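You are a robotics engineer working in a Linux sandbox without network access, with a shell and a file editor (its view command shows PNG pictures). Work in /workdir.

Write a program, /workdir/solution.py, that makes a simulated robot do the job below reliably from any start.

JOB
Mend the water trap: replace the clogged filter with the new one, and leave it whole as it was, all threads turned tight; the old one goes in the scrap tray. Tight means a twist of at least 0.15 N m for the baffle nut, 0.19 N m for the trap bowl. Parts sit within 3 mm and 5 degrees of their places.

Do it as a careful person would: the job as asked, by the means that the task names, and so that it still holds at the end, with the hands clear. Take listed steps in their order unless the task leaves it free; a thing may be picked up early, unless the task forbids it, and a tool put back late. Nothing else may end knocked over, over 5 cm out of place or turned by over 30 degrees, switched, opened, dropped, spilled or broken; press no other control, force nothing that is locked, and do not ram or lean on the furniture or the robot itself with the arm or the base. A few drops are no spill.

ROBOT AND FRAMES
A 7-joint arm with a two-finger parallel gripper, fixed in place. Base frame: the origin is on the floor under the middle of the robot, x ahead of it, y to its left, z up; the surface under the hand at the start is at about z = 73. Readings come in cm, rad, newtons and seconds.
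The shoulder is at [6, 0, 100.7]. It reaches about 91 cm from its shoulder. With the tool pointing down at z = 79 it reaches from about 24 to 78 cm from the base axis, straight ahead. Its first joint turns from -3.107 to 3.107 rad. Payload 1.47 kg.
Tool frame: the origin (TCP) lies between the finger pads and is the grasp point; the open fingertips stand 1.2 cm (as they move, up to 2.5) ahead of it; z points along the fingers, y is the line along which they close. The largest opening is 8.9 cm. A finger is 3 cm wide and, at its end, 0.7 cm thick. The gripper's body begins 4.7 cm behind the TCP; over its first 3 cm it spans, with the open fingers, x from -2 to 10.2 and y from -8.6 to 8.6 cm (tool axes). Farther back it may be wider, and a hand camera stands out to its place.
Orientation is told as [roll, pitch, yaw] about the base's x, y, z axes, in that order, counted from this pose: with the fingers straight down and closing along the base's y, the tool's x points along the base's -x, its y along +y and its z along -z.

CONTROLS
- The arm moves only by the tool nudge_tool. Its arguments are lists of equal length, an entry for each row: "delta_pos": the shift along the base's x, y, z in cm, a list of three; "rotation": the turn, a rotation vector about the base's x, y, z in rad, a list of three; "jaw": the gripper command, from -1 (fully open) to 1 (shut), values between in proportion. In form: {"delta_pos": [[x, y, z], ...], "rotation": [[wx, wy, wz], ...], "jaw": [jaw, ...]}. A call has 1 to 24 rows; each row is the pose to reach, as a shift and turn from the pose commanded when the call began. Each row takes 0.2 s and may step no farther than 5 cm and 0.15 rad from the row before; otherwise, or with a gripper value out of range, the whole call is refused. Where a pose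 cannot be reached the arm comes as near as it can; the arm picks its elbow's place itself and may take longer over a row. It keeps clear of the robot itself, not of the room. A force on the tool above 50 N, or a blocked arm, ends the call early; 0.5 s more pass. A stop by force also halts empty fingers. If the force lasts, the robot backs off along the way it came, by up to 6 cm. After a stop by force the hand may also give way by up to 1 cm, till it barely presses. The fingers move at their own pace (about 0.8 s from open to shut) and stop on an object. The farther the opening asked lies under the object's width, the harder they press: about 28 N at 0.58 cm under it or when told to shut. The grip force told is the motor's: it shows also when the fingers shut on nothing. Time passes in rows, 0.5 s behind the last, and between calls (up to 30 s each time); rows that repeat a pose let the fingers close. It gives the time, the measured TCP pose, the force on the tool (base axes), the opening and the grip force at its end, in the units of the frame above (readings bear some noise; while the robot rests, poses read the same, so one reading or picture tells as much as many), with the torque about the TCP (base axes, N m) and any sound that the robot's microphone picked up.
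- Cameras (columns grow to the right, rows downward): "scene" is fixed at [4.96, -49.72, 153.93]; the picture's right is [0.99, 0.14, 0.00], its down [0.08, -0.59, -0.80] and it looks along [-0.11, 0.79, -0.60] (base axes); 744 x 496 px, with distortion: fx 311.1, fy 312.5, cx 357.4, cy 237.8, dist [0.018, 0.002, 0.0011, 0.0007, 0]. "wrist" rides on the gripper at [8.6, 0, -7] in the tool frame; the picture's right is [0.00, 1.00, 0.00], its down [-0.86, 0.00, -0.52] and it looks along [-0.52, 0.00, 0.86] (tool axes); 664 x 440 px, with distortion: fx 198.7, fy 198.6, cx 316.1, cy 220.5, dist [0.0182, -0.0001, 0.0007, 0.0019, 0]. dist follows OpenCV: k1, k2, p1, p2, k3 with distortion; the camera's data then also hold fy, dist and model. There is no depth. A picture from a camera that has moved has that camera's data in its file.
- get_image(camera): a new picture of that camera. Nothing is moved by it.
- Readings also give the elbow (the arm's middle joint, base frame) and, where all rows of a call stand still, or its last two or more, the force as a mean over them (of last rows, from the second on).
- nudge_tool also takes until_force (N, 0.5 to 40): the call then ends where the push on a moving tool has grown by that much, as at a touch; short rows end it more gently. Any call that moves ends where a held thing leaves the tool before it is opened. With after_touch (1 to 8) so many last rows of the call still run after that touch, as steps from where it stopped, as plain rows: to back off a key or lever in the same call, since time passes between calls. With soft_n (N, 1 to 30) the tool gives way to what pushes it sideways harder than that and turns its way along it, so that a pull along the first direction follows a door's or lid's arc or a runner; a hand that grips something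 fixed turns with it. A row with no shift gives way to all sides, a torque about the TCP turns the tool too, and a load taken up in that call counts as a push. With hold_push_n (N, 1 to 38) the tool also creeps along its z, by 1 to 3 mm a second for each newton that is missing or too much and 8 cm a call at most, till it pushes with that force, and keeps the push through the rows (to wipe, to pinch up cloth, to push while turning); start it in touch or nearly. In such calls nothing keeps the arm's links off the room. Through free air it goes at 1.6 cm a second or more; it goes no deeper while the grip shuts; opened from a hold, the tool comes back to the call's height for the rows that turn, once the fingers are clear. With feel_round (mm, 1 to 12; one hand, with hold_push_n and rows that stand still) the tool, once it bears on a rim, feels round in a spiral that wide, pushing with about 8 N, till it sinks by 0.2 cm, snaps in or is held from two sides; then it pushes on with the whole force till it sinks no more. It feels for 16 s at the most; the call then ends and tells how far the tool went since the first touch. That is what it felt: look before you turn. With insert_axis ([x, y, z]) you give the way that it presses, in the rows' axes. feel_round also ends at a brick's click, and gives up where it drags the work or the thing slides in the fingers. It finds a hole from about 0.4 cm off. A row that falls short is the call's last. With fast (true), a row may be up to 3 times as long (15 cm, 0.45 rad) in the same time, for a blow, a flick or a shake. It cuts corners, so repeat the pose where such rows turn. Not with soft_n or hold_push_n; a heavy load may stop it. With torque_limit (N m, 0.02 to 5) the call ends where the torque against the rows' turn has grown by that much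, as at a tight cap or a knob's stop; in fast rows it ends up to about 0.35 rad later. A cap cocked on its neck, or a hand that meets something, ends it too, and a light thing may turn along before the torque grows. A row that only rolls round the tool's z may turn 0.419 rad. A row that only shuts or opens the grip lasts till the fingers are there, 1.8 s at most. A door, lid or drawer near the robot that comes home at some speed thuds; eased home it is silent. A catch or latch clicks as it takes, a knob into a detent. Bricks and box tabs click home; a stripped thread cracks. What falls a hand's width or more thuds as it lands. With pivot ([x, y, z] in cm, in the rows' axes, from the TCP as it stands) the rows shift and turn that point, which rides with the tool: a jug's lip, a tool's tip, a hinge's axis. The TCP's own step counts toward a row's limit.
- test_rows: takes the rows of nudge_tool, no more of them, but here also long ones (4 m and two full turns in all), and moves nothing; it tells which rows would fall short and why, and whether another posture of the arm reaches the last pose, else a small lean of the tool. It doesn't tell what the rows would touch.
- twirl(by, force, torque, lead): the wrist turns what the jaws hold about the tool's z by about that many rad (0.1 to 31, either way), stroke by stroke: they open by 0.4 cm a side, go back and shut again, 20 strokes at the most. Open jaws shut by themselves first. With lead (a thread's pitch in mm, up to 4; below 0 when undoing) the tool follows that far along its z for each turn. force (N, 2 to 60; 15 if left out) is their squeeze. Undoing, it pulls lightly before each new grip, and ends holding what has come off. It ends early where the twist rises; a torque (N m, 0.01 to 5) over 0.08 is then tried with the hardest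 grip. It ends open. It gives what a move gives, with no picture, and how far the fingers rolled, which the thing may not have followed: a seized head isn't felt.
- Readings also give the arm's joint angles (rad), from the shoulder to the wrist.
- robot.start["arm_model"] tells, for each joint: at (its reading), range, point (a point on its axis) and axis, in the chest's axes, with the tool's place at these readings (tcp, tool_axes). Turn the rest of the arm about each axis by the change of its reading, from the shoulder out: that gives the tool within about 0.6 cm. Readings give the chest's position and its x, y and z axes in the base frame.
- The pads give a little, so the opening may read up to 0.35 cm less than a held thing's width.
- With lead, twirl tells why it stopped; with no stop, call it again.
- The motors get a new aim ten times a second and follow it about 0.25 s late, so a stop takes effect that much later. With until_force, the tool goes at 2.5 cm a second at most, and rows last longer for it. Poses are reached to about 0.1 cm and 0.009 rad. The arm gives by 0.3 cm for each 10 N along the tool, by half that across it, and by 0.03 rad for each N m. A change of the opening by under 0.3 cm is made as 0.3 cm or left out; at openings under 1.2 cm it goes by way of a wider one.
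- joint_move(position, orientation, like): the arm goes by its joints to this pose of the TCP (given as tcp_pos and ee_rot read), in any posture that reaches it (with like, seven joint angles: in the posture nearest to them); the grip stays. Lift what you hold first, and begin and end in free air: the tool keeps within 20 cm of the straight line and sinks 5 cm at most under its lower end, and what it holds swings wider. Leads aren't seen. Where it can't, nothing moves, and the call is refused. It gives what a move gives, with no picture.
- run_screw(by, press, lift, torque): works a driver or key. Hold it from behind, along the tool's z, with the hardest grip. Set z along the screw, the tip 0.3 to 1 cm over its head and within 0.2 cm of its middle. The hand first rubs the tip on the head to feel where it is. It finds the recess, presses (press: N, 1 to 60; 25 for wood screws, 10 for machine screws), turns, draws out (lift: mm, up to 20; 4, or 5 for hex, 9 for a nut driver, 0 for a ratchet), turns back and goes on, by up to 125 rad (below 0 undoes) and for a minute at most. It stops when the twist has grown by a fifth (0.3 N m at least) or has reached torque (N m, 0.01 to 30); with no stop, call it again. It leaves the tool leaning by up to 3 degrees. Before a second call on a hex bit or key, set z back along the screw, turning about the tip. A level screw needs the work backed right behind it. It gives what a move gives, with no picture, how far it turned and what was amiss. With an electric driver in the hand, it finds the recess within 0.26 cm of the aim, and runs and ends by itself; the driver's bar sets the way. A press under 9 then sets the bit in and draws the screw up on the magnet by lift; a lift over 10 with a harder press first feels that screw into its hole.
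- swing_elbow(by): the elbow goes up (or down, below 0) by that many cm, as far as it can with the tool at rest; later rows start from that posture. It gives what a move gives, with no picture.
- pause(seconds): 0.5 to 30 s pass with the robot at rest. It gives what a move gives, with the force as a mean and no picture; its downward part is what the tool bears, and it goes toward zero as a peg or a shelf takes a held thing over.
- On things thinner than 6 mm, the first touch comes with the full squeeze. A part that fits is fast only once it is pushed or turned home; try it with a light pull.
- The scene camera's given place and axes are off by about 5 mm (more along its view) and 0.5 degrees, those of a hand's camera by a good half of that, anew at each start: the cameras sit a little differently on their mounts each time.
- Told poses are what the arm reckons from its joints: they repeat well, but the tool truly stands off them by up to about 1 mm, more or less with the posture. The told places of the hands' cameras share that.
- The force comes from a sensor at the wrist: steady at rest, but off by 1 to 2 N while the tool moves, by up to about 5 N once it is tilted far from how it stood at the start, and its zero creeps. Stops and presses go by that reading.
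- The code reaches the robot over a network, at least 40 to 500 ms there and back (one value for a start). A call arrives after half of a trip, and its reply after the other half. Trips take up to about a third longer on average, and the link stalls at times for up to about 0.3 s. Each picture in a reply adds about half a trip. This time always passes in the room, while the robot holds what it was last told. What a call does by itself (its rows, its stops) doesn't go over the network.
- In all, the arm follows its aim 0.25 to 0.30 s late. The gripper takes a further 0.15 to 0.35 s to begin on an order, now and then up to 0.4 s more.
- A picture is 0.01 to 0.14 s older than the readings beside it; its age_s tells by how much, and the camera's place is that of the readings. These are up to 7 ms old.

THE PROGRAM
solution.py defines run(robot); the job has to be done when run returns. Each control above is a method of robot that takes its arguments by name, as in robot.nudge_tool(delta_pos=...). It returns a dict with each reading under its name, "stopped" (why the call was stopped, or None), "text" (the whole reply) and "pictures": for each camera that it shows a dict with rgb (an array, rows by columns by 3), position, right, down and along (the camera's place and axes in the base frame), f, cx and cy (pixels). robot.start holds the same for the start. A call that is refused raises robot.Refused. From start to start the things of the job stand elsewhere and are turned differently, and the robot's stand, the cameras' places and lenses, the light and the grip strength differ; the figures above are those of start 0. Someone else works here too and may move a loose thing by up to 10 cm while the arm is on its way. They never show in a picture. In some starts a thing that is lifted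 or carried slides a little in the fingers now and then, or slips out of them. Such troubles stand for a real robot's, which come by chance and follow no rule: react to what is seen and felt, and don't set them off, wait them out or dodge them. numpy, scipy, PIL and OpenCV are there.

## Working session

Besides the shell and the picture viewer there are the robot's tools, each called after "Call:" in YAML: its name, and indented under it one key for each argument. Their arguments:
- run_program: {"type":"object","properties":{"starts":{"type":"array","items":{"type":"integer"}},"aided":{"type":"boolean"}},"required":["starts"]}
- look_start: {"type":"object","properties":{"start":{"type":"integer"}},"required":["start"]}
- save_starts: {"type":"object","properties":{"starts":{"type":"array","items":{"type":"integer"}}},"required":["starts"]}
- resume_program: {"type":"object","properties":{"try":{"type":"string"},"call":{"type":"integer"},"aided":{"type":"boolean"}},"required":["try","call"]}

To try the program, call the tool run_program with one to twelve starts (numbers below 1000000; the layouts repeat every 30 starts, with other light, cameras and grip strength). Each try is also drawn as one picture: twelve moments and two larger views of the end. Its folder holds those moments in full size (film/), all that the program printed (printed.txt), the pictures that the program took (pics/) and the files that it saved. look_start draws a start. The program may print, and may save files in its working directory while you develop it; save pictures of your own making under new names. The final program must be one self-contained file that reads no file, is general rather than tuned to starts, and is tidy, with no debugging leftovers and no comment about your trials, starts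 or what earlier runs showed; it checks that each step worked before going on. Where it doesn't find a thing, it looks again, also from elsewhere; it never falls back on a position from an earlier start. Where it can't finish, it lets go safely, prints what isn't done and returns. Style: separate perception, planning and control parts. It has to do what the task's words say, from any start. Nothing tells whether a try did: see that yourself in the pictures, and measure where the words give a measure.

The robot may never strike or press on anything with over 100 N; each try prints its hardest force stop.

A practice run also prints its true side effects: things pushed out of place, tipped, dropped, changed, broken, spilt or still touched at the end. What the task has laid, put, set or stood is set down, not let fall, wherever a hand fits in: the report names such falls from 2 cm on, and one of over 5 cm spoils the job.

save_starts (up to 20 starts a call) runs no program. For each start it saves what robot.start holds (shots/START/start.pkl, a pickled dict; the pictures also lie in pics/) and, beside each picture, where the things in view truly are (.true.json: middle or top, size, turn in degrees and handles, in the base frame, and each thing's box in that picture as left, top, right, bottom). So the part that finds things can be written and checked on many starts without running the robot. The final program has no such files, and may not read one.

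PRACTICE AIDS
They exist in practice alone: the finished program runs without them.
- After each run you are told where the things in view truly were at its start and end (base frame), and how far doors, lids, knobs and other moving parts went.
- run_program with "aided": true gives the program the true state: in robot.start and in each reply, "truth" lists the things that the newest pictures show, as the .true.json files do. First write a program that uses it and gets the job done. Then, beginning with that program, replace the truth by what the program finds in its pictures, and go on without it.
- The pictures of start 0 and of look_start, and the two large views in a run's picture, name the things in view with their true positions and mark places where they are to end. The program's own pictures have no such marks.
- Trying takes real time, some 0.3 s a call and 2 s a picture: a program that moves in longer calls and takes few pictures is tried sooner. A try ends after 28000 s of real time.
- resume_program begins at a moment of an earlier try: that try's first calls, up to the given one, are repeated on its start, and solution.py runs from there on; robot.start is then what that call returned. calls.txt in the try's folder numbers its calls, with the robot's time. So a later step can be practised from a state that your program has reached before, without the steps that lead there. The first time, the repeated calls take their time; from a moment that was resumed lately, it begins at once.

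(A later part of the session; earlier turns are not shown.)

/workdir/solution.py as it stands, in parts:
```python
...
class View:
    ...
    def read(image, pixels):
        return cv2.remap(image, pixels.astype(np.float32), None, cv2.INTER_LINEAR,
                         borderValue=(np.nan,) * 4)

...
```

```bash
cd /workdir && cat src/e_job.py
```

```text
class Repair:
    """The steps of the job. Each looks or feels whether it worked before the next begins."""

    TRIES = 5

    def __init__(self, robot):
        self.arm = Arm(robot)
        start = robot.start
        self.bench = Bench(np.add(start["chest position"], start["arm_model"]["point"][1]))
        self.first_views = [View(start["pictures"]["scene"], Camera()), self.arm.view(start)]
        self.as_found = {}    # how each part was seen to sit before it was taken off
        self.fallen = set()   # the parts that came to rest without being set down
        self.bumps = []       # the poses that the fingers could not get down to

    def steps(self):
        yield "find the trap, the tray and the new filter", self.survey
        for part in (GUARD, BOWL, NUT):
            yield f"take off the {part.name}", partial(self.persist, self.park, part)
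        yield "put the clogged filter in the scrap tray", partial(self.persist, self.scrap, OLD_FILTER)
        for part in (NEW_FILTER, NUT, BOWL, GUARD):
            yield f"fit the {part.name}", partial(self.persist, self.refit, part)
        yield "check the scrap tray", partial(self.persist, self.scrap, OLD_FILTER)

    def persist(self, step, part):
        """Do a step with a part; if it goes wrong, free the hand, find the part and begin again."""
        for attempt in range(self.TRIES):
            try:
                if attempt:
                    self.recover(part)
                return step(part)
            except (Trouble, self.arm.robot.Refused) as trouble:
                print(f"trouble: {trouble}")
        raise Trouble(f"giving up on the {part.name}")

    def recover(self, part):
        arm, bench = self.arm, self.bench
        if arm.hold:
            return self.empty_hand()
        near = arm.hand.xyz
        arm.jaws(open_for(part))
        arm.rest(2.0)
        self.rise()
        bench.forget(part)
        if self.is_on_trap(part, self.sight_on_trap(part)):
            return bench.mark_fitted(part)
        self.fallen.add(part)
        self.find(part, [self.look_from(bench.lookout(near, TABLE + 22))])
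        for other in bench.neighbours(part, 6.0):
            self.sight(other)

    # ---- getting about ----

    def over_trap(self, turn=QUARTER, z=TRAVEL):
        """The hand over the trap, turned by so much from having its camera toward the robot."""
        return Hand(np.array([*self.bench.trap, z]), self.bench.bearing(self.bench.trap) - turn)

    def way_to(self, goal):
        return self.bench.way(self.arm.hand, goal, self.arm.opening, self.arm.hold)

    def travel(self, goal):
        """Go to a pose by a clear way; where the arm falls short, plan anew from there."""
        for attempt in range(3):
            if attempt or not goal.tilt:
                self.untwist()
            if all(map(self.arm.gets_to, self.way_to(goal))):
                return
        raise Trouble("the arm cannot get there")

    def untwist(self):
        """If the elbow or the wrist has folded over, take the arm back to its usual posture."""
        arm = self.arm
        if arm.folded_over:
            home = self.bench.home(arm.hand.xyz[1])
            self.rise()
            arm.move(replace(arm.hand, xyz=home.xyz))
            arm.unfold(home, self.bench.bearing(home.xyz))

    def first_in_reach(self, ways):
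        """The first of these ways whose pose of the hand the joints can get to from here, or None."""
        return next((way for way in ways[:30]
                     if self.arm.can_follow(self.way_to(way[0].shifted(8 * UP)) + [way[0]])), None)

    def rise(self):
        """Draw the empty hand straight up, clear of what it was round."""
        hand = self.arm.hand
        goal = hand.at_least(TRAVEL if self.bench.reachable(hand.at_least(TRAVEL)) else TRAVEL - 2)
        if goal.xyz[2] > hand.xyz[2] + 0.2:
            self.arm.move(goal)

    # ---- finding things ----

    def look_from(self, hand):
        self.travel(hand)
        return self.arm.look()

    def looks(self, views):
        """The views at hand and then, one by one, views that between them show the whole table."""
        yield views
        for shift, turn in (((-20, 0), 0.4), ((-6, 0), 2.9), ((-18, 24), 0.4), ((-22, -24), 0.4),
                            ((0, 16), 2.2), ((-34, 0), 0.4)):
            yield [self.look_from(self.bench.lookout(self.bench.trap + shift, TABLE + 29, turn))]

    def survey(self):
        arm, bench = self.arm, self.bench
        guess = search(self.first_views, GUARD, bench.seats())
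        for y in ([guess.centre[1]] if guess else []) + [12.0, -15.0, 35.0]:
            home = bench.home(y)
            bearing = bench.bearing(home.xyz)
            arm.unfold(home, bearing)
            views = [arm.look()]
            arm.move(Hand(home.xyz + [10, 0, -3], home.yaw + 0.1, 0.15))
            views.append(arm.look())
            bench.leaflet = find_leaflet(views)
            guard = search(views, GUARD, bench.seats())
            if guard and guard.score > SURE and self.measure_trap(guard.centre[:2], views):
                break
            arm.move(bench.drawn_in(arm.hand, 8).at_height(TABLE + 22))
        else:
            raise Trouble("the trap is nowhere to be seen")
        bench.leaflet = find_leaflet(views[:2]) or find_leaflet(views)
        bench.bare = bare_table(views)
        self.find_tray(views[:2])
        self.find(NEW_FILTER, views)

    def measure_trap(self, xy, views):
        """Look at the guard closely with three turns of the hand. True if it is the real one."""
        bench = self.bench
        bench.cradle = Board(xy, 0.0)
        bench.mark_fitted(GUARD)
        bench.mark_fitted(BOWL)
        for turn in (0.6, 0.6 + STROKE / 2, 0.6 + STROKE):
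            views.append(self.look_from(bench.drawn_in(self.over_trap(turn), 2.5)))
        guard = calibrate(views[-3:], GUARD, bench.seated(GUARD))
        if guard.score < SURE:
            self.arm.camera.mount[:] = 0
            return False
        bench.cradle = find_cradle(views, guard.centre[:2])
        for part in (GUARD, BOWL, NUT, OLD_FILTER):
            bench.mark_fitted(part)
        return True

    def find_tray(self, views):
        for views in self.looks(views):
            tray = find_tray(views)
            if tray:
                self.bench.tray = tray
                return
        raise Trouble("the scrap tray is nowhere to be seen")

    def find(self, part, views):
        """Search for a loose part, and look closely from two sides at whatever seems to be it."""
        bench = self.bench
        bench.forget(part)
        floors, screens = bench.floors(part), bench.screens(part)
        for views in self.looks(views):
            for _ in range(2):
                hint = search([view.without(screens) for view in views], part, floors)
                if not hint or hint.score < 0.6 * SURE:
                    break
                self.rise()
                xy = hint.centre[:2]
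                close = [self.look_from(bench.lookout(xy, TRAVEL, turn)).without(screens)
                         for turn in (0.9, 2.4)]
                pose = search(close, part, np.where(distance(xy) < 5, floors, np.nan))
                if pose and pose.score > SURE:
                    bench.poses[part] = pose
                    return
                floors[distance(xy) < 3] = np.nan
            self.rise()
        raise Trouble(f"the {part.name} is nowhere to be seen")

    def sight(self, part):
        """Measure a loose part anew, from elsewhere if need be. True if it is about as it was."""
        bench = self.bench
        view, old = self.arm.look(), bench.poses[part]
        xy = old.centre[:2]
        bench.poses[part] = pose = identify([view], part, postures(part, xy, bench.floor(xy)), old)
        if pose.score < 0.5 * SURE or not alike(part, pose, old):
            self.find(part, [view])
        return alike(part, bench.poses[part], old)

    def sight_on_trap(self, part):
        """The pose on the trap's axis that best explains a view from above."""
        view = self.look_from(self.over_trap())
        pose = fit(view, part, self.bench.seated(part, 0.2), 0.5, UP[None])
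        return replace(pose, spin=slots(view, pose, GUARD.height / 2)[1]) if part is GUARD else pose

    def is_on_trap(self, part, pose):
        return pose.score > (0.6 * self.as_found[part].score if part in self.as_found else SURE)

    # ---- taking and setting down ----

    def descend(self, hand):
        """Bring the open fingers down round a part. A touch at the very end is no harm."""
        arm = self.arm
        if not arm.move(hand, step=0.5, touch=6):
            arm.settle(hand)
        elif arm.hand.xyz[2] < hand.xyz[2] + 0.6:
            arm.nudge(0.2 * UP)
        else:
            self.bumps.append(hand)
            raise Trouble("the fingers met something on the way down")

    def close_on(self, part):
        self.arm.jaws(0.0)
        if not part.width - 0.4 < self.arm.opening < 2 * part.radius + 0.4:
            raise Trouble(f"the jaws did not close on the {part.name}")

    def get(self, part):
        """Have the part upright in a straight hand, wherever and however it rests."""
        if part in self.bench.fitted:
            return self.take_off(part)
        for _ in range(self.TRIES + 1):
            self.make_room(part)
            self.pick_up(part)
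            if self.arm.hold.is_usual:
                return
            self.put_aside()
        raise Trouble(f"the {part.name} does not stand up")

    def way_to_take(self, part):
        """The best way (hand, hold) to take a loose part, or None."""
        self.untwist()
        return self.first_in_reach([way for way in self.bench.grasps(part)
                                    if all(way[0].apart(bump) > 2.5 for bump in self.bumps)])

    def make_room(self, part):
        """If the hand has no room to take a part, move its neighbours away, or else draw it out."""
        for other in self.bench.neighbours(part, 13.0):
            if not self.way_to_take(part) and self.way_to_take(other):
                self.persist(self.move_away, other)
        for _ in range(3):
            if self.way_to_take(part):
                return
            self.draw_out(part)

    def draw_out(self, part):
        """Press the shut fingertips lightly on a part, and roll or slide it out of its corner."""
        arm = self.arm
        arm.jaws(0.0)
        way = self.first_in_reach(self.bench.drags(part))
        if not way:
            raise Trouble(f"the {part.name} is out of the hand's reach")
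        hand, shift = way
        self.travel(hand.shifted(3 * UP))
        if arm.move(hand.shifted(-0.6 * UP), step=0.15, touch=2):
            arm.send([(share * shift, np.zeros(3)) for share in np.linspace(0, 1, 16)], hold_push_n=4)
        self.rise()
        arm.jaws(open_for(part))
        self.find(part, [arm.look()])

    def move_away(self, part):
        self.pick_up(part)
        self.put_aside()

    def approach(self, hand, hold):
        """Come down over a loose part by stages, measuring it at each.

        Gives the pose in which to take it, or None if it has moved.
        """
        part, lean = hold.part, hand.tilt - hold.tilt
        top = top_of(part, self.bench.poses[part])
        for gap in (4.4, 1.4):
            self.travel(fingers_over(hand, self.arm.opening, top + gap))
            if not self.sight(part):
                return None
            hand = self.bench.aim(hold, self.bench.poses[part], hand.yaw, lean)
        self.travel(fingers_over(hand, self.arm.opening, top + gap))
        return hand

    def pick_up(self, part):
        arm, bench = self.arm, self.bench
        arm.jaws(open_for(part))
        for _ in range(self.TRIES):
            way = self.way_to_take(part)
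            if not way:
                raise Trouble(f"there is no room to take the {part.name}")
            hand = self.approach(*way)
            if hand:
                break
        else:
            raise Trouble(f"the {part.name} does not stay put")
        self.descend(hand)
        self.close_on(part)
        pose = bench.poses.pop(part)
        arm.hold = Hold(part, arm.hand.local(pose.centre) * [1, 0, 1], way[1].tilt, pose.spin - arm.hand.yaw)

    def put_down(self, hand, pose):
        """Lower the held part to a pose until it bears, let go, and see how it rests."""
        arm, bench = self.arm, self.bench
        part = arm.hold.part
        self.travel(hand.shifted(4 * UP))
        touched = arm.move(hand.shifted(-1.2 * UP), step=0.3, touch=3)
        if not touched or arm.hand.xyz[2] > hand.xyz[2] + 1.8:
            raise Trouble(f"the {part.name} did not come to rest where it should")
        arm.jaws(open_for(part))
        bench.poses[part] = pose
        self.fallen.discard(part)
        arm.move(fingers_over(hand, arm.opening, top_of(part, pose) + 4))
        self.sight(part)

    def put_aside(self):
        """Set the held part down at a place that is seen to be bare."""
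        arm, bench = self.arm, self.bench
        self.untwist()
        for _ in range(self.TRIES):
            xy = bench.free_spot(50 if arm.hold.tilt else 62)
            way = self.first_in_reach(bench.placings(arm.hold, xy))
            if way and is_bare(self.look_from(way[0].shifted(10 * UP)), xy, arm.hold.part.radius + 1.5):
                return self.put_down(*way)
            bench.bare = np.minimum(bench.bare, distance(xy))
        raise Trouble("there is no free place on the table")

    def empty_hand(self):
        if np.linalg.norm(self.arm.hold.pose(self.arm.hand).centre[:2] - self.bench.trap) < 1.5:
            self.lift_off()
        self.put_aside()

    def park(self, part):
        if part in self.bench.fitted:
            self.take_off(part)
            self.put_aside()

    def scrap(self, part):
        """Set the part down in the tray, unless it has been set down there already."""
        bench = self.bench
        if part not in bench.fitted and self.scrapped(part):
            if part not in self.fallen or not self.way_to_take(part):
                return
        self.get(part)
        for _ in range(self.TRIES):
            was = bench.tray.xy
            above = bench.lookout(was, TABLE + 15)
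            self.find_tray([self.look_from(above.shifted(4 * heading(above.yaw)))])
            if np.linalg.norm(bench.tray.xy - was) < 2:
                break
        way = self.first_in_reach(bench.placings(self.arm.hold, bench.tray.xy))
        if not way:
            raise Trouble("there is no room for the hand at the scrap tray")
        self.put_down(*way)
        if not self.scrapped(part):
            raise Trouble(f"the {part.name} is not in the tray")

    def scrapped(self, part):
        """Look whether the part is in the tray."""
        bench = self.bench
        self.find_tray([self.look_from(bench.lookout(bench.poses[part].centre, TABLE + 17))])
        self.sight(part)
        return bench.tray.covers(TRAY_SIZE, bench.poses[part].centre[:2], -0.8)

    # ---- taking the trap apart ----

    def take_off(self, part):
        arm, bench = self.arm, self.bench
        pose = self.sight_on_trap(part)
        raised = max(pose.centre[2] - self.as_found.setdefault(part, pose).centre[2], 0.0)
        if part is GUARD:
            self.unsnap()
            raised = 0.2
        hand = self.over_trap(0.6 + STROKE if part.pitch else QUARTER, TABLE + part.seat + part.grasp)
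        self.grip_on_trap(part, hand.shifted(raised * UP))
        if part.pitch:
            self.unscrew(part, hand)
        bench.forget(part)
        arm.hold = replace(usual_hold(part), spin=pose.spin - arm.hand.yaw)
        self.lift_off()

    def grip_on_trap(self, part, hand):
        self.arm.jaws(open_for(part))
        self.travel(hand.at_height(TRAVEL))
        self.arm.settle(hand.at_height(TRAVEL - 1))
        self.descend(hand)
        self.close_on(part)

    def regrip(self, part, hand):
        """Let go of a part on the trap, bring the hand back to a pose, and take hold again."""
        arm = self.arm
        arm.jaws(open_for(part))
        arm.roll(hand.yaw - arm.hand.yaw, 0.0, 0.4)
        arm.move(hand)
        self.close_on(part)

    def unsnap(self):
        """Pull the guard out of its catch, and set it back loosely for a straight hold.

        With the wrist leaning toward the robot, the shoulder has strength to spare for the pull.
        """
        hold = usual_hold(GUARD, tilt=-0.5)
        self.grip_on_trap(GUARD, hold.hand_for(self.bench.seated(GUARD).centre, self.over_trap(np.pi).yaw))
        self.arm.bob(*np.linspace(0.25, 2.5, 10), 2.5, 2.5, 2.0, 1.5, 1.0, 0.5, until_force=32)
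        self.arm.jaws(open_for(GUARD))
        self.rise()

    def held_by_thread(self, zero):
        """After a slight pull: if it met no force, pull a little farther to be sure. Then ease off."""
        for pulled in (0.35, 0.8):
            if self.arm.force[2] - zero[2] < -2.5:
                self.arm.nudge(-pulled * UP)
                return True
            if pulled < 0.8:
                self.arm.nudge(0.45 * UP)
        return False

    def unscrew(self, part, hand):
        arm = self.arm
        lead = STROKE * part.pitch / (2 * np.pi)
        for stroke in range(int((part.turns + 3) * 2 * np.pi / STROKE)):
            if stroke:
                self.regrip(part, hand.shifted(min(stroke * lead, part.turns * part.pitch) * UP))
            zero = arm.force
            arm.roll(STROKE, lead, 0.3, then=0.35)
            if not self.held_by_thread(zero):
                return
        raise Trouble(f"the {part.name} does not come off its thread")

    def lift_off(self):
        """Draw the held part up off the trap, working it loose wherever it snaps in or binds."""
        arm = self.arm
        part, zero = arm.hold.part, arm.force
        for _ in range(8):
            high, low = self.bench.above_trap(arm.hold, arm.hand.yaw)
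            if arm.move(arm.hand.at_least(low.xyz[2]), step=0.5, touch=4):
                if not self.work_loose(zero, 38 if part is GUARD else 15):
                    break
            elif not arm.has_slid():
                return self.travel(high) if high is low else arm.move(high, step=1.5)
        arm.hold = None
        raise Trouble(f"the {part.name} does not come off")

    def work_loose(self, zero, most):
        """Pull harder by steps, up to a force, giving way sideways. True once the part follows."""
        arm = self.arm
        z = arm.hand.xyz[2]
        for step in range(1, 12):
            arm.nudge(np.clip(0.015 * (arm.force - zero) * [1, 1, 0], -0.15, 0.15) + 0.25 * UP)
            pull = zero[2] - arm.force[2]
            if pull < 3 and arm.hand.xyz[2] > z + 0.4:
                return True
            if pull > most:
                break
        arm.nudge((z - arm.hand.xyz[2] + 0.25 * step) * -UP)
        return False

    # ---- putting it together ----

    def refit(self, part):
        arm, bench = self.arm, self.bench
        self.get(part)
        self.lower_onto_trap(part)
        if part.pitch:
            self.start_thread(part)
        bench.mark_fitted(part)
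        if part.pitch:
            self.screw_tight(part)
        arm.jaws(open_for(part))
        self.rise()
        if part is GUARD:
            self.snap_home()
        pose, was = self.sight_on_trap(part), self.as_found.get(part, bench.seated(part))
        if not self.is_on_trap(part, pose) or pose.centre[2] > was.centre[2] + 0.45:
            raise Trouble(f"the {part.name} does not sit as it should")

    def lower_onto_trap(self, part):
        arm, bench = self.arm, self.bench
        yaw = self.over_trap(0.6 if part.pitch else QUARTER).yaw
        if part is GUARD:
            yaw += wrapped(self.as_found[GUARD].spin - arm.hold.spin - yaw, 2 * np.pi / SLOTS)
        high, low = bench.above_trap(arm.hold, yaw)
        self.travel(high)
        if high is not low:
            arm.move(low, step=0.5, touch=5)
        arm.settle(low)
        arm.has_slid()
        hand = arm.hold.hand_for(bench.seated(part, part.turns * part.pitch).centre, yaw)
        if part.pitch and not arm.move(hand.shifted(0.9 * UP), step=0.3, touch=4):
            arm.settle(hand.shifted(0.9 * UP))
        for attempt in range(3):
            if attempt:
                arm.send([STILL] * 4, hold_push_n=8, feel_round=4, insert_axis=[0, 0, -1])
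            goal = arm.hand if attempt else hand
            arm.move(goal.at_height(hand.xyz[2] - 0.8), step=0.2 if part.pitch else 0.3, touch=4)
            if arm.hand.xyz[2] < hand.xyz[2] + 1.4:
                return
        raise Trouble(f"the {part.name} does not go onto the trap")

    def start_thread(self, part):
        """Press the part lightly onto its thread, turn it one stroke, and try it with a pull."""
        arm = self.arm
        start = arm.hand
        for _ in range(3):
            zero = arm.force
            arm.nudge(-0.2 * UP)
            arm.roll(-STROKE, 0.2 - STROKE * part.pitch / (2 * np.pi), 0.13, then=0.35, torque_limit=0.16)
            if self.held_by_thread(zero):
                return
            arm.settle(start.shifted(0.5 * UP))
            arm.move(start.shifted(-0.8 * UP), step=0.15, touch=3)
        raise Trouble(f"the {part.name} does not take its thread")

    def screw_tight(self, part):
        arm = self.arm
        hand = self.over_trap(0.6, TABLE + part.seat + part.grasp)
        lead = STROKE * part.pitch / (2 * np.pi)
        for stroke in range(1, int((part.turns + 3) * 2 * np.pi / STROKE)):
            self.regrip(part, hand.shifted(max(part.turns * part.pitch - stroke * lead, 0) * UP))
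            zero = arm.twist
            if arm.roll(-STROKE, -lead, 0.13, torque_limit=0.16):
                if (stroke + 1) * STROKE < (part.turns - 1) * 2 * np.pi:
                    raise Trouble(f"the {part.name} binds before it is home")
                if self.tighten(part, zero):
                    return
        raise Trouble(f"the {part.name} does not get tight")

    def tighten(self, part, zero):
        """Turn on by small steps, reading the twist at rest. True once it is enough."""
        arm = self.arm
        for step in range(14):
            arm.roll(-0.04, 0.0, 0.1, then=0.0)
            twists = []
            for _ in range(3):
                arm.rest()
                twists.append(arm.twist - zero)
            if np.median(twists) > part.twist:
                return True
            if step > 3 and max(twists) < 0.08:
                break
        return False

    def snap_home(self):
        """Press the guard's rim down with the fingertips, briefly and ever harder, until it snaps in."""
        arm = self.arm
        arm.heard = ""
        arm.jaws(GUARD.width - 0.4)
        rim = self.over_trap(z=TABLE + GUARD.seat + GUARD.height + fingertip(arm.opening))
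        arm.settle(rim.shifted(1.5 * UP))
        for depth in (1.9, 2.4, 2.9, 2.9, 3.4):
            arm.move(rim.shifted(-0.6 * UP), step=0.15, touch=2)
            arm.bob(*np.linspace(-0.2, -depth, 10), -depth, -depth, -depth / 2, 0.3,
                    until_force=40, after_touch=2)
            if "snap" in arm.heard or arm.opening > GUARD.width - 0.1:
                break
        arm.jaws(open_for(GUARD))
        self.rise()
        if "snap" not in arm.heard:
            raise Trouble("the guard does not snap in")

    def stand_clear(self):
        """Set down what is still held, and take the open hand away from the things."""
        arm = self.arm
        if arm.hold:
            self.empty_hand()
        arm.jaws(max(arm.opening + 1.5, 7.0))
        self.rise()
        arm.move(self.bench.drawn_in(arm.hand, 10).shifted(5 * UP))


def run(robot):
    repair = Repair(robot)
    steps = list(repair.steps())
    try:
        while steps:
            steps[0][1]()
            print("done:", steps.pop(0)[0])
    except (Trouble, robot.Refused) as trouble:
        print(f"stopped: {trouble}. Not done: " + "; ".join(name for name, _ in steps))
    try:
        repair.stand_clear()
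    except (Trouble, robot.Refused) as trouble:
        print(f"could not stand clear: {trouble}")
```

```bash
cd /workdir && cat src/c_plan.py
```

```text
# ======================================================================================
# Planning
# ======================================================================================

FULL_OPENING = 8.9
TRAVEL = TABLE + 18.4    # at this height of the TCP the fingers pass over the whole trap
STROKE = 0.75 * np.pi    # a multiple of the nut's eighth, so that the jaws meet its flats again
REACH = 64.3             # from the shoulder to the wrist, with the elbow still a little bent
PAD = 1.3                # how far ahead of the TCP the fingers take a part
STEEPEST = (0.62 - QUARTER, 0.62)   # tilts at which the hand's body and camera just clear the table
FLIP = np.array([-1.0, 1.0, -1.0])


class Trouble(Exception):
    """A step did not work."""


@dataclass(frozen=True)
class Hand:
    """A pose of the tool. A positive tilt swings the fingers away from the camera's side."""
    xyz: np.ndarray
    yaw: float
    tilt: float = 0.0

    @cached_property
    def rotation(self):
        return Rotation.from_euler("xyz", [0.0, -self.tilt, self.yaw])

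    def world(self, local):
        return self.rotation.apply(np.asarray(local) * FLIP) + self.xyz

    def local(self, points):
        return self.rotation.inv().apply(points - self.xyz) * FLIP

    def shifted(self, shift):
        return replace(self, xyz=self.xyz + shift)

    def at_height(self, z):
        return self.shifted((z - self.xyz[2]) * UP)

    def at_least(self, z):
        return self.at_height(max(z, self.xyz[2]))

    def apart(self, other):
        """About how far the parts of the hand move between two poses."""
        return (np.linalg.norm(other.xyz - self.xyz) + 8 * abs(other.yaw - self.yaw)
                + 12 * abs(other.tilt - self.tilt))

    def toward(self, other, share):
        return Hand(self.xyz + share * (other.xyz - self.xyz), self.yaw + share * (other.yaw - self.yaw),
                    self.tilt + share * (other.tilt - self.tilt))


def leaning(yaw, lean):
    """The axis of a part that is tilted with the hand."""
    return np.cos(lean) * UP - np.sin(lean) * heading(yaw)


@dataclass(frozen=True)
class Hold:
    """How a part sits in the jaws: its middle in the tool frame, and the tilt that has it upright."""
    part: Part
    centre: np.ndarray
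    tilt: float = 0.0
    spin: float = 0.0

    def pose(self, hand):
        return Pose(hand.world(self.centre), leaning(hand.yaw, hand.tilt - self.tilt))

    def hand_for(self, centre, yaw, lean=0.0):
        hand = Hand(np.zeros(3), yaw, self.tilt + lean)
        return hand.shifted(centre - hand.world(self.centre))

    @property
    def is_usual(self):
        """Whether the part is upright in a straight hand, and as deep in the jaws as it should be."""
        return not self.tilt and self.centre[2] < usual_hold(self.part).centre[2] + 0.7

    @property
    def least_lean(self):
        """The posture nearest to upright in which the part can be set down from this hold."""
        leans = (0.0, QUARTER, -QUARTER, np.pi, -np.pi)
        return next(lean for lean in leans if STEEPEST[0] - 0.03 < self.tilt + lean < STEEPEST[1] + 0.03)


def usual_hold(part, tilt=0.0, lean=0.0, slide=0.0):
    """The hold of a hand at this tilt on a part at this lean: on its axis, toward its upper end."""
    hand = Hand(np.zeros(3), 0.0, tilt)
    along = (part.grasp - PAD - part.height / 2 + slide) * (-1 if abs(lean) > 2 else 1)
    return Hold(part, hand.local(hand.world([0, 0, PAD]) - along * leaning(0.0, lean)), tilt - lean)


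def open_for(part):
    return part.width + 1.6


def fingertip(opening):
    """How far the fingertips stand ahead of the TCP."""
    return np.interp(opening, [0, 2.6, 4.8, 5.6, 7.0, 8.9], [2.38, 2.47, 2.28, 2.16, 1.83, 1.22])


def fingers_over(hand, opening, z):
    """The pose, raised if need be to keep the fingers above a height."""
    return hand.at_least(z + fingertip(opening) * np.cos(hand.tilt) + 1.5 * abs(np.sin(hand.tilt)))


def hand_balls(opening):
    """Balls (x, y, z, radius) in the tool frame that enclose the hand."""
    half, tip = opening / 2, fingertip(opening)
    side = [(x, half + 0.35, tip - back, 0.4) for x in (-1.15, -0.4, 0.4, 1.15) for back in (0.35, 1.1)]
    side += [(x, half + 0.7, tip - back, 0.8) for x in (-0.8, 0.8) for back in (2.0, 3.0, 4.0)]
    side += [(0, half + 2.0, tip - 5.5, 1.7), (0, half / 2 + 4.6, -6.2, 1.9),
             (0, 1.2, -6.8, 2.1), (0, 3.8, -6.8, 2.1), (0, 2.5, -9.5, 3.5), (0, 1.5, -13, 4.3)]
    middle = [(0, 0, -18, 5.0), (0, 0, -24, 6.0), (9.4, 0, -8.2, 2.3), (6.5, 0, -10.5, 1.3),
              (-5, 0, -12, 2.6)]
    return np.vstack([side, np.multiply(side, [1, -1, 1, 1]), middle])


def hand_blocks(hand, opening, hold=None):
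    """The corners of the blocks that hide part of the hand camera's picture."""
    half, tip = opening / 2, fingertip(opening) + 0.2
    blocks = [[(x, y, z) for y in (-7, 7) for x, z in ((-2.2, -4.5), (2.2, -4.5), (3.5, -7))]]
    for side in (-1, 1):
        finger = ((half - 0.15, tip), (half + 1.1, tip), (half - 0.15, tip - 4), (half + 2.0, tip - 4))
        knuckle = ((half, tip - 3.6), (half + 2.4, tip - 3.6), (min(half, 1.5), -5), (half + 4.5, -5))
        blocks += [[(x, side * y, z) for x in (-1.7, 1.7) for y, z in corners]
                   for corners in (finger, knuckle)]
    if hold:
        blocks.append(hold.centre + 1.25 * (hand.local(skin(hold.part, hold.pose(hand))) - hold.centre))
    return [hand.world(block) for block in blocks]


def skin(part, pose, margin=0.0):
    """Points all over a part, or so far out from its sides."""
    radii, heights = np.transpose(part.profile + ((0.0, part.height + 1e-3),))
    levels = np.linspace(0, part.height, 9)
    radii = np.maximum(np.interp(levels, heights, radii) + margin, 0.0)
    return circles(part, pose, zip(radii, levels), 24).reshape(-1, 3)


def top_of(part, pose):
    return skin(part, pose)[:, 2].max()


def solid(part, pose, margin):
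    """Points all through a part, taken as solid and as larger by a margin."""
    return np.vstack([skin(part, pose, out) for out in np.arange(margin, -part.radius, -0.8)])


def best_first(rated):
    """Order ways (cost, ...) by their cost, and leave the cost out."""
    return [way[1:] for way in sorted(rated, key=lambda way: way[0])]


class Bench:
    """What is known of the table and the things on it, and where the hand can go."""

    def __init__(self, shoulder):
        self.shoulder = shoulder
        self.cradle = None
        self.tray = None
        self.leaflet = None
        self.bare = np.zeros(GRID.shape[:2])
        self.poses = {}      # the parts whose place is known and that are not in the hand
        self.fitted = set()  # those of them that sit on the trap

    @property
    def trap(self):
        """The place of the trap's axis."""
        return self.cradle.xy

    def seated(self, part, above=0.0):
        return resting(part, self.trap, TABLE + part.seat + above)

    def mark_fitted(self, part):
        self.poses[part] = self.seated(part)
        self.fitted.add(part)

    def forget(self, part):
        self.poses.pop(part, None)
        self.fitted.discard(part)

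    def top_of_trap(self):
        return TABLE + max([TRAP_BLOCKS[-1][2]] + [part.seat + part.height for part in self.fitted])

    def floor(self, xy):
        return TABLE + TRAY_FLOOR * self.tray.covers(TRAY_SIZE, xy)

    def cells(self, reach):
        """The cells of the table that are within this reach and not behind the leaflet."""
        allowed = (distance(self.shoulder) < reach) & (GRID[..., 0] > 21)
        if self.leaflet:
            back, along = np.moveaxis(self.leaflet.local(GRID), -1, 0)
            allowed &= (back < 0) | (np.abs(along) > LEAFLET_SIZE[0] / 2 - 1)
        return allowed

    def seats(self):
        """For each cell, how high the guard would sit if the trap stood there; NaN where it cannot."""
        return np.where(self.cells(73), TABLE + GUARD.seat, np.nan)

    def floors(self, part):
        """For each cell, how high a loose part would rest there; NaN where it cannot be."""
        allowed = self.cells(88) & ~self.cradle.covers(TRAP_BLOCKS[0], GRID, 0.5)
        for other, pose in self.poses.items():
            if other is not part and set(other.colours) & set(part.colours):
                allowed &= distance(pose.centre) > other.radius + 0.5
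        return np.where(allowed, self.floor(GRID), np.nan)

    def neighbours(self, part, reach):
        """The other loose parts within this reach of a part, nearest first."""
        centre = self.poses[part].centre
        gaps = {other: np.linalg.norm(pose.centre - centre) for other, pose in self.poses.items()
                if other is not part and other not in self.fitted}
        return sorted((other for other in gaps if gaps[other] < reach), key=gaps.get)

    def free_spot(self, reach):
        """A bare place near the trap and within this reach, with room all round it for the hand."""
        others = [pose.centre for pose in self.poses.values()] + [self.trap, self.tray.xy]
        room = np.min([distance(xy) for xy in others] + [self.bare + 5], axis=0)
        out = distance(self.shoulder)
        cost = distance(self.trap) + 0.3 * out + 8 * np.maximum(14.5 - room, 0)
        cost[(out < 30) | (out > reach) | (self.bare < 4)] = np.inf
        if np.isinf(cost.min()):
            raise Trouble("there is no free place on the table")
        return GRID[np.unravel_index(np.argmin(cost), cost.shape)]

    # ---- reach and room ----

    def bearing(self, xy):
        return direction(np.subtract(xy[:2], self.shoulder[:2]))

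    def home(self, y):
        """A pose high over the near side of the table, where the arm is free to change its posture."""
        xyz = np.array([46.0, np.clip(y, -25, 35), TABLE + 32])
        return Hand(xyz, self.bearing(xyz) - 0.4)

    def yaws(self, xy):
        """The turns of the hand that the last joint allows over a place."""
        return self.bearing(xy) - np.arange(1, 19, 0.5) * np.pi / 10

    def wrist(self, hand):
        flange = hand.world([0, 0, -24.7])
        along, out = unit(hand.xyz - flange), flange - self.shoulder
        return flange - 7.6 * unit(out - (out @ along) * along)

    def stretch(self, hand):
        return np.linalg.norm(self.wrist(hand) - self.shoulder)

    def out(self, hand):
        """How far the hand is from the robot, measured level."""
        return np.linalg.norm((hand.xyz - self.shoulder)[:2])

    def drawn_in(self, hand, by):
        return hand.shifted(-by * heading(self.bearing(hand.xyz)))

    def reachable(self, hand):
        return self.stretch(hand) < REACH and self.out(hand) > 17

    def things(self, but=None, margin=0.0):
        """Points on each of the things that stand on the table, but one part."""
        things = [np.vstack([self.cradle.rim(block) for block in TRAP_BLOCKS])]
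        things += [solid(part, pose, 0.0 if part in self.fitted else margin)
                   for part, pose in self.poses.items() if part is not but]
        if self.tray:
            things += [self.tray.rim(TRAY_SIZE), self.tray.rim(TRAY_SIZE) - 1.2 * UP]
        if self.leaflet:
            width, lean, height = LEAFLET_SIZE
            things.append(self.leaflet.world([(up * lean, y, up * height) for up in np.linspace(0, 1, 30)
                                              for y in np.arange(-width / 2 - 1, width / 2 + 3.1)]))
        return things

    def screens(self, part):
        """What stands higher than a loose part, and so hides it or may be mistaken for it."""
        tops = [points[points[:, 2] > TABLE + max(part.height, 3.0)] for points in self.things(but=part)]
        return [points for points in tops if len(points)]

    def obstacles(self, but=None):
        return cKDTree(np.vstack(self.things(but, margin=0.6)))

    def room(self, obstacles, hands, opening, hold=None):
        """The least gap between the things and the hand, with its wrist and load, at these poses."""
        balls = hand_balls(opening)
        if hold:
            load = hands[0].local(skin(hold.part, hold.pose(hands[0])))
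            balls = np.vstack([balls, np.pad(load[::3], ((0, 0), (0, 1)))])
        centres = np.array([np.vstack([hand.world(balls[:, :3]), self.wrist(hand)]) for hand in hands])
        radii = np.append(balls[:, 3], 6.5)
        gaps = obstacles.query(centres, distance_upper_bound=10)[0] - radii
        return min(gaps.min(), (centres[..., 2] - TABLE - radii)[:, radii > 1].min())

    def ease(self, obstacles, hand, opening):
        """How much room to spare the hand has in coming down to a pose; 0 if it cannot."""
        if not (self.reachable(hand) and self.reachable(hand.at_least(TRAVEL - 2))):
            return 0.0
        room = self.room(obstacles, [hand.shifted(up * UP) for up in (0, 1.5, 4, 8)], opening)
        return np.interp(room, [0.2, 0.8, 1.5], [0.0, 1.5, 1.75])

    def pinches_tray(self, hand, part):
        """Whether the tray's wall would come between the jaws along with the part."""
        x, y, z = hand.local(self.tray.rim(TRAY_SIZE)).T
        return np.any((np.abs(x) < 1.8) & (np.abs(y) < open_for(part) / 2) & (z < fingertip(part.width)))

    def way(self, start, goal, opening, hold):
        """The corners of a clear way between two poses: up as far as needed, across, and down.

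        Where that would overstretch the arm, the way leads round nearer to the robot.
        """
        if goal.apart(start.at_height(goal.xyz[2])) < 1:
            return [goal]
        obstacles, rated = self.obstacles(), []
        for out in (np.inf, 60, 50):
            for z in np.arange(min(start.xyz[2], goal.xyz[2]), TABLE + 36, 0.4):
                first, last = start.at_least(z), goal.at_least(z)
                inner = [self.drawn_in(hand, max(self.out(hand) - out, 0)) for hand in (first, last)]
                across = [one.toward(other, share) for one, other in pairwise([first, *inner, last])
                          for share in np.linspace(0, 1, 2 + int(one.apart(other)))]
                if self.room(obstacles, across, opening, hold) > 1.6:
                    rated.append((max(map(self.stretch, across)), first, *inner, last, goal))
                    break
            if rated and rated[-1][0] < max(REACH, self.stretch(start), self.stretch(goal)) + 0.05:
                break
        if not rated:
            raise Trouble("there is no clear way across the table")
        return list(best_first(rated)[0])

    def lookout(self, xy, z, turn=0.4):
        """A pose at about this height from which the camera has a place in full view."""
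        hand = Hand(np.array([xy[0], xy[1], z]), self.bearing(xy) - turn)
        if self.out(hand) < 30:
            return self.drawn_in(hand, -10)
        obstacles = self.obstacles()
        for _ in range(40):
            if self.reachable(hand) and self.room(obstacles, [hand], FULL_OPENING) > 2:
                break
            hand = self.drawn_in(hand, 1)
        return hand

    # ---- taking and setting down ----

    def aim(self, hold, pose, yaw, lean):
        """The hand's pose for a hold on a resting part, with the fingers just clear of the floor."""
        if pose.quarters == 1:
            yaw += wrapped(direction(pose.axis) - yaw, np.pi)
        hand = hold.hand_for(pose.centre, yaw, lean)
        return fingers_over(hand, hold.part.width, self.floor(pose.centre[:2]) + 0.25)

    def grasps(self, part):
        """Ways (hand, hold) to take a loose part, first those that get it most nearly upright."""
        pose, obstacles = self.poses[part], self.obstacles(but=part)
        liked = self.bearing(pose.centre) - QUARTER
        if pose.quarters == 1:
            ways = [(direction(-side * pose.axis), end * side * QUARTER)
                    for side in (1, -1) for end in ((1, -1) if part.reversible else (1,))]
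            ways = [(liked - QUARTER + wrapped(yaw - liked + QUARTER), lean) for yaw, lean in ways]
        else:
            leans = (-np.pi, np.pi) if pose.quarters else (0.0,)
            ways = [(yaw, lean) for yaw in self.yaws(pose.centre) for lean in leans]
        slides = (0.0,) if part is NUT else (0.0, 0.9 if pose.quarters == 1 else 1.2)
        rated = []
        for (yaw, lean), slide, tilt in product(ways, slides, (*np.arange(-5, 6) / 10, *STEEPEST)):
            hold = usual_hold(part, tilt, lean, slide)
            hand = self.aim(hold, pose, yaw, lean)
            ease = self.ease(obstacles, hand, open_for(part))
            cost = 3 * abs(hold.least_lean) + 2 * (abs(tilt) + slide - ease) + 0.15 * abs(yaw - liked)
            if ease and not self.pinches_tray(hand, part):
                rated.append((cost, hand, hold))
        return best_first(rated)

    def drags(self, part):
        """Ways (hand, shift) to draw a loose part out of a tight place, with shut fingers on its top."""
        pose, obstacles = self.poses[part], self.obstacles(but=part)
        spine, z = skin(part, pose, -part.radius), top_of(part, pose) + fingertip(0.0)
        rated = []
        for yaw, side in product(self.yaws(pose.centre), (1, -1)):
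            way = side * heading(yaw)
            lead = -1.0 if pose.quarters == 1 else 0.3   # a part that rolls falls behind the fingers
            hand = Hand(pose.centre + lead * way, yaw).at_height(z)
            gain = sum(obstacles.query(spine + step * way)[0].min() for step in (0.5, 1.0, 2.0, 3.0))
            if all(self.ease(obstacles, hand.shifted(step * way), 0.0) for step in (0, 2, 4)):
                rated.append((-gain, hand, 4 * way))
        return best_first(rated)

    def placings(self, hold, xy):
        """Ways (hand, pose) to set the held part down, which leave room to take it up again."""
        part, lean, obstacles = hold.part, hold.least_lean, self.obstacles()
        again = usual_hold(part, STEEPEST[lean > 0] if lean else 0.0, lean)
        rated = []
        for yaw in self.yaws(xy):
            pose = resting(part, xy, self.floor(xy), leaning(yaw, lean))
            hands = [self.aim(each, pose, yaw, lean) for each in (hold, again)]
            ease = min(self.ease(obstacles, hand, open_for(part)) for hand in hands)
            if ease:
                rated.append((0.15 * abs(yaw - self.bearing(xy) + QUARTER) - 2 * ease, hands[0], pose))
        return best_first(rated)

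    def above_trap(self, hold, yaw):
        """The held part just clear over the trap, and as near below that as is in reach."""
        high = hold.hand_for(resting(hold.part, self.trap, self.top_of_trap() + 1.8).centre, yaw)
        aside = high
        while not self.reachable(aside):
            aside = self.drawn_in(aside, 0.1)
        return aside, high if aside is high else high.shifted(-3.4 * UP)
```

```bash
cd /workdir && cat src/d_ctrl.py && cat dev/build.py dev/spy.py && python3 dev/build.py dev/spy.py && python3 -c "import ast;ast.parse(open('solution.py').read())" && wc -l solution.py
```

```text
# ======================================================================================
# Control
# ======================================================================================

STILL = (np.zeros(3), np.zeros(3))   # a row that neither shifts nor turns


class Arm:
    """Moves the hand, keeps its readings, and notices a blocked move or a lost part."""

    def __init__(self, robot):
        self.robot = robot
        self.camera = Camera()
        self.hand = Hand(np.zeros(3), 0.0)
        self.asked = FULL_OPENING
        self.hold = None
        self.heard = ""
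        self.note(robot.start)

    def note(self, reply):
        _, pitch, yaw = reply["ee_rot"]
        yaw = self.hand.yaw + wrapped(yaw - self.hand.yaw)
        self.hand = Hand(np.array(reply["tcp_pos"], float), yaw, -pitch)
        self.rotation = Rotation.from_euler("xyz", reply["ee_rot"])
        self.folded_over = reply["joint angles"][3] < 0.3 or reply["joint angles"][5] < 0
        self.opening = reply["opening"]
        self.force = np.array(reply.get("mean force", reply["ft_force"]), float)
        self.twist = reply["moment"][2]
        self.stopped = reply["stopped"] or ""
        self.heard += "".join(line for line in reply["text"].splitlines() if line.startswith("heard"))

    def order(self, rows):
        return {"delta_pos": [np.asarray(shift, float).tolist() for shift, _ in rows],
                "rotation": [np.asarray(turn, float).tolist() for _, turn in rows],
                "jaw": [float(np.clip(1 - 2 * self.asked / FULL_OPENING, -1, 1))] * len(rows)}

    def row(self, hand, share=1.0):
        """The row that leads to a pose and takes out this share of the hand's sideways lean."""
        lean = Rotation.from_rotvec(share * (self.hand.rotation * self.rotation.inv()).as_rotvec())
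        turn = (hand.rotation * self.hand.rotation.inv() * lean).as_rotvec()
        if turn[2] * (hand.yaw - self.hand.yaw) < -1:   # more than half a turn
            turn -= 2 * np.pi * unit(turn)
        return hand.xyz - self.hand.xyz, turn

    def can_follow(self, corners):
        """Ask the robot whether its joints allow the straight ways through these poses."""
        legs = zip([self.hand] + corners, corners)
        rows = [self.row(start.toward(end, share)) for start, end in legs
                for share in np.linspace(0, 1, 2 + int(abs(end.yaw - start.yaw) / 0.6))[1:]]
        return "would fall short" not in self.robot.test_rows(**self.order(rows))

    def send(self, rows, **limits):
        """Run rows of (shift, turn) with the present jaw order. True if a limit ended them."""
        self.note(self.robot.nudge_tool(**self.order(rows), **limits))
        if self.hold and ("left the tool" in self.stopped or self.opening < 0.4 * self.hold.part.width):
            part, self.hold = self.hold.part, None
            raise Trouble(f"the {part.name} slipped out of the fingers")
        if "blocked" in self.stopped or ("passed its limit" in self.stopped and "until_force" not in limits):
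            raise Trouble("the hand met something")
        return bool(self.stopped)

    def move(self, goal, step=3.0, touch=None):
        """Go straight to a pose; with touch, only until so much force is met. True if it was."""
        while True:
            start = self.hand
            turn = np.hypot(goal.yaw - start.yaw, goal.tilt - start.tilt)
            count = int(max(np.linalg.norm(goal.xyz - start.xyz) / step, turn / 0.12)) + 1
            shares = [(i + 1) / count for i in range(count)]
            if not touch:
                shares.insert(-1, 1 - 0.25 / count)
            rows = [self.row(start.toward(goal, share), share) for share in shares[:24]]
            touched = self.send(rows, **({"until_force": touch} if touch else {}))
            if touched or len(shares) <= 24 or self.hand.apart(start.toward(goal, shares[23])) > 2:
                return touched

    def gets_to(self, goal):
        """Go straight to a pose. False if the joints fall well short of it."""
        if goal.apart(self.hand) > 0.3:
            self.move(goal)
        return goal.apart(self.hand) < 3

    def settle(self, goal):
        """Go to a pose in free air, and take out what the joints fall short by."""
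        for _ in range(3):
            if np.linalg.norm(goal.xyz - self.hand.xyz) < 0.06 and abs(goal.yaw - self.hand.yaw) < 0.02:
                break
            self.move(goal)
        if np.linalg.norm(goal.xyz - self.hand.xyz) > 0.4:
            raise Trouble("the hand cannot get there")

    def nudge(self, shift):
        self.send([(shift, np.zeros(3))] * 3)

    def bob(self, *rises, **limits):
        """Aim at these heights over the present one. Against a firm thing the arm acts as a spring."""
        self.send([(rise * UP, np.zeros(3)) for rise in rises], **limits)

    def roll(self, angle, rise, step, then=None, **limits):
        """Turn about the upright and rise as a thread does; then, if asked, shift and hold still."""
        count = int(abs(angle) / step) + 1
        rows = [(rise * (i + 1) / count * UP, angle * (i + 1) / count * UP) for i in range(count)]
        if then is not None:
            rows += [((rise + then) * UP, angle * UP)] * 4
        return self.send(rows, **limits)

    def jaws(self, opening):
        self.hold = None
        self.asked = opening
        self.send([STILL] * 2)

    def rest(self, seconds=0.5):
        self.note(self.robot.pause(seconds=seconds))

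    def unfold(self, goal, bearing):
        """Go by the joints to a pose, in the posture that leaves the last joint its full travel."""
        like = np.array([bearing, 0.0, 0.0, 1.8, 0.0, 1.3, bearing - goal.yaw - np.pi])
        reply = self.robot.joint_move(position=goal.xyz.tolist(), orientation=[0.0, 0.0, float(goal.yaw)],
                                      like=like.tolist())
        self.hand = goal
        self.note(reply)

    def view(self, reply, hold=None):
        return View(reply["pictures"]["wrist"], self.camera, hand_blocks(self.hand, self.opening, hold))

    def look(self):
        return self.view(self.robot.get_image(camera="wrist"), self.hold)

    def has_slid(self):
        """Look whether a tall part has slid down in the fingers; if so, allow for it from now on."""
        part, pose = self.hold.part, self.hold.pose(self.hand)
        if part not in (GUARD, BOWL):
            return False
        view = self.view(self.robot.get_image(camera="wrist"))
        seen = fit(view, part, Pose(pose.centre - 1.5 * pose.axis, pose.axis), 2.0, pose.axis[None])
        slid = seen.score > 0.8 * SURE and seen.centre[2] < pose.centre[2] - 0.9
        if slid:
            self.hold = replace(self.hold, centre=self.hand.local(seen.centre))
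        return slid


import glob,sys
def text(files=None): return ''.join(open(f).read() for f in sorted(glob.glob('/workdir/src/*.py')))
if __name__=='__main__':
    t=text().rstrip('\n')+'\n'
    for f in sys.argv[1:]: t+=open(f).read()
    open('/workdir/solution.py','w').write(t)


# ---------------- dev harness ----------------
import pickle, builtins, time, functools, traceback
_LOG=open('log.txt','w'); _pr=builtins.print; _S=dict(clock=0,T={},off=None,n=0,tag=[],notes=[])
def log(*a): _pr(f"{_S['clock']:6.1f}",*a,file=_LOG,flush=True)
def alert(*a): log('##',*a); _S['notes'].append(f"{_S['clock']:.0f} "+' '.join(map(str,a)))
def print(*a):
    (log if str(a[0]).startswith('done') else alert)(*a); _S['lastprint']=' '.join(map(str,a))
np.set_printoptions(precision=2,suppress=True,linewidth=200)
class Spy:
    def __init__(s,r): s.r=r; s.start=r.start; s.Refused=r.Refused; s.last=r.start; s.watch(r.start)
    def watch(s,l):
        rep=_S.get('rep'); held=rep and rep.arm.hold and rep.arm.hold.part.name
        for t in l.get('truth') or []:
            if 'centre' not in t: continue
            n=t['name']; c=np.array(t['centre']); o=_S['T'].get(n); _S['T'][n]=t
            if n==held and 'tcp_pos' in s.last:
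                off=Rotation.from_euler('xyz',s.last['ee_rot']).inv().apply(c-s.last['tcp_pos'])
                if _S['off'] is None: log('  in hand',n,off,t['tilt']); _S['off']=off
                elif np.linalg.norm(off-_S['off'])>0.22: alert('slide',n,off-_S['off'],'tilt',t['tilt'],'tcp',s.last['tcp_pos']); _S['off']=off
            elif o is not None and (np.linalg.norm((c-o['centre'])[:2])>0.35 or abs(t['tilt']-o['tilt'])>5): alert('MOVED',n,o['centre'],'->',t['centre'],'tilt',t['tilt'],'tcp',s.last['tcp_pos'],_S['tag'][-1:])
        if not held: _S['off']=None
    def __getattr__(s,name):
        f=getattr(s.r,name)
        def call(**kw):
            l=f(**kw); _S['calls']=_S.get('calls',0)+1
            if 'tcp_pos' in l:
                s.last=l; _S['clock']=l['clock']
                ex=[x for x in l['text'].split('\n') if not x.startswith(('clock','tcp','ee_','ft_','moment','opening','gripper_','elbow','chest','joint','mean f','stopped in','stops so'))]
                k={a:b for a,b in kw.items() if a not in('delta_pos','rotation','jaw')}
                log('    ',_S['calls'],name[:5],len(kw.get('jaw',[])),k or '',l['tcp_pos'],l['ee_rot'][1:],'F',l.get('mean force',l['ft_force']),'M',l['moment'][2],'o',l['opening'],'q7',l['joint angles'][6],(l['stopped'] or '')[8:60],ex or '')
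                if 'passed its' in (l['stopped'] or '') or any('reach' in x for x in ex) or 'feel_round' in kw: alert(_S['tag'][-1:],l['stopped'],ex)
            elif name=='test_rows' and 'short' in l['text']: log('    ',_S['calls'],l['text'])
            s.watch(l)
            if name=='get_image':
                _S['n']+=1; rep=_S['rep']
                pickle.dump(dict(pic=l['pictures'][kw['camera']],truth=l.get('truth'),mount=rep.arm.camera.mount.copy(),table=rep.arm.camera.table.copy(),hold=rep.arm.hold and (rep.arm.hold.part.name,rep.arm.hold.centre,rep.arm.hold.tilt),last={k:v for k,v in s.last.items() if k not in('pictures','truth','arm_model')}),open(f"{_S['n']:03d}_{'-'.join(_S['tag'][-2:])}.pkl",'wb'))
            return l
        return call
def _trace(cls,name):
    f=getattr(cls,name)
    @functools.wraps(f)
    def g(self,*a,**k):
        part=a[0] if a and isinstance(a[0],Part) else None
        _S['tag'].append(name+('.'+part.name.replace(' ','') if part else '')); log('>'*len(_S['tag']),_S['tag'][-1],'call',_S.get('calls',0))
        try: r=f(self,*a,**k)
        finally: _S['tag'].pop()
        if name in('sight','find') and part in self.bench.poses:
            p=self.bench.poses[part]; t=_S['T'].get(part.name); log('   =',name,r,p.centre,p.axis,round(p.score,2),'err',t and p.centre-t['centre'])
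        elif name=='survey':
            b=self.bench; t=_S['T']; log('   = trap',b.trap,'mount',self.arm.camera.mount,b.tray,b.leaflet,{n:(v['centre'],v['yaw']) for n,v in t.items()})
        elif name=='find_tray': log('   =',self.bench.tray,_S['T'].get('scrap tray'))
        elif r is not None: log('   =',name,r)
        return r
    setattr(cls,name,g)
for _n in [n for n,f in vars(Repair).items() if callable(f) and n not in('__init__','steps','persist','over_trap','travel','looks','look_from','way_to','way_to_take','first_in_reach','untwist','is_on_trap','held_by_thread','close_on','regrip','rise','descend')]: _trace(Repair,_n)
_init=Repair.__init__
def _i(self,robot): _init(self,robot); _S['rep']=self
Repair.__init__=_i
_hs=Arm.has_slid
def _h(self):
    c=self.hold.centre; r=_hs(self)
    if r: alert('has_slid',self.hold.part.name,self.hold.centre-c)
    return r
Arm.has_slid=_h
_run=run
def run(robot):
    t=time.process_time()
    try: _run(Spy(robot))
    except Exception: alert(traceback.format_exc()[-700:])
    for n in _S['notes'][:9]: _pr(n[:260])
    _pr('END',_S.get('lastprint','')[:40],_S['clock'],'calls',_S.get('calls'),'cpu',round(time.process_time()-t))
_unf=Arm.unfold
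def _u(self,*a):
    if _S['clock']>5: alert('unfold',_S['tag'][-1:])
    return _unf(self,*a)
Arm.unfold=_u
1690 solution.py
```

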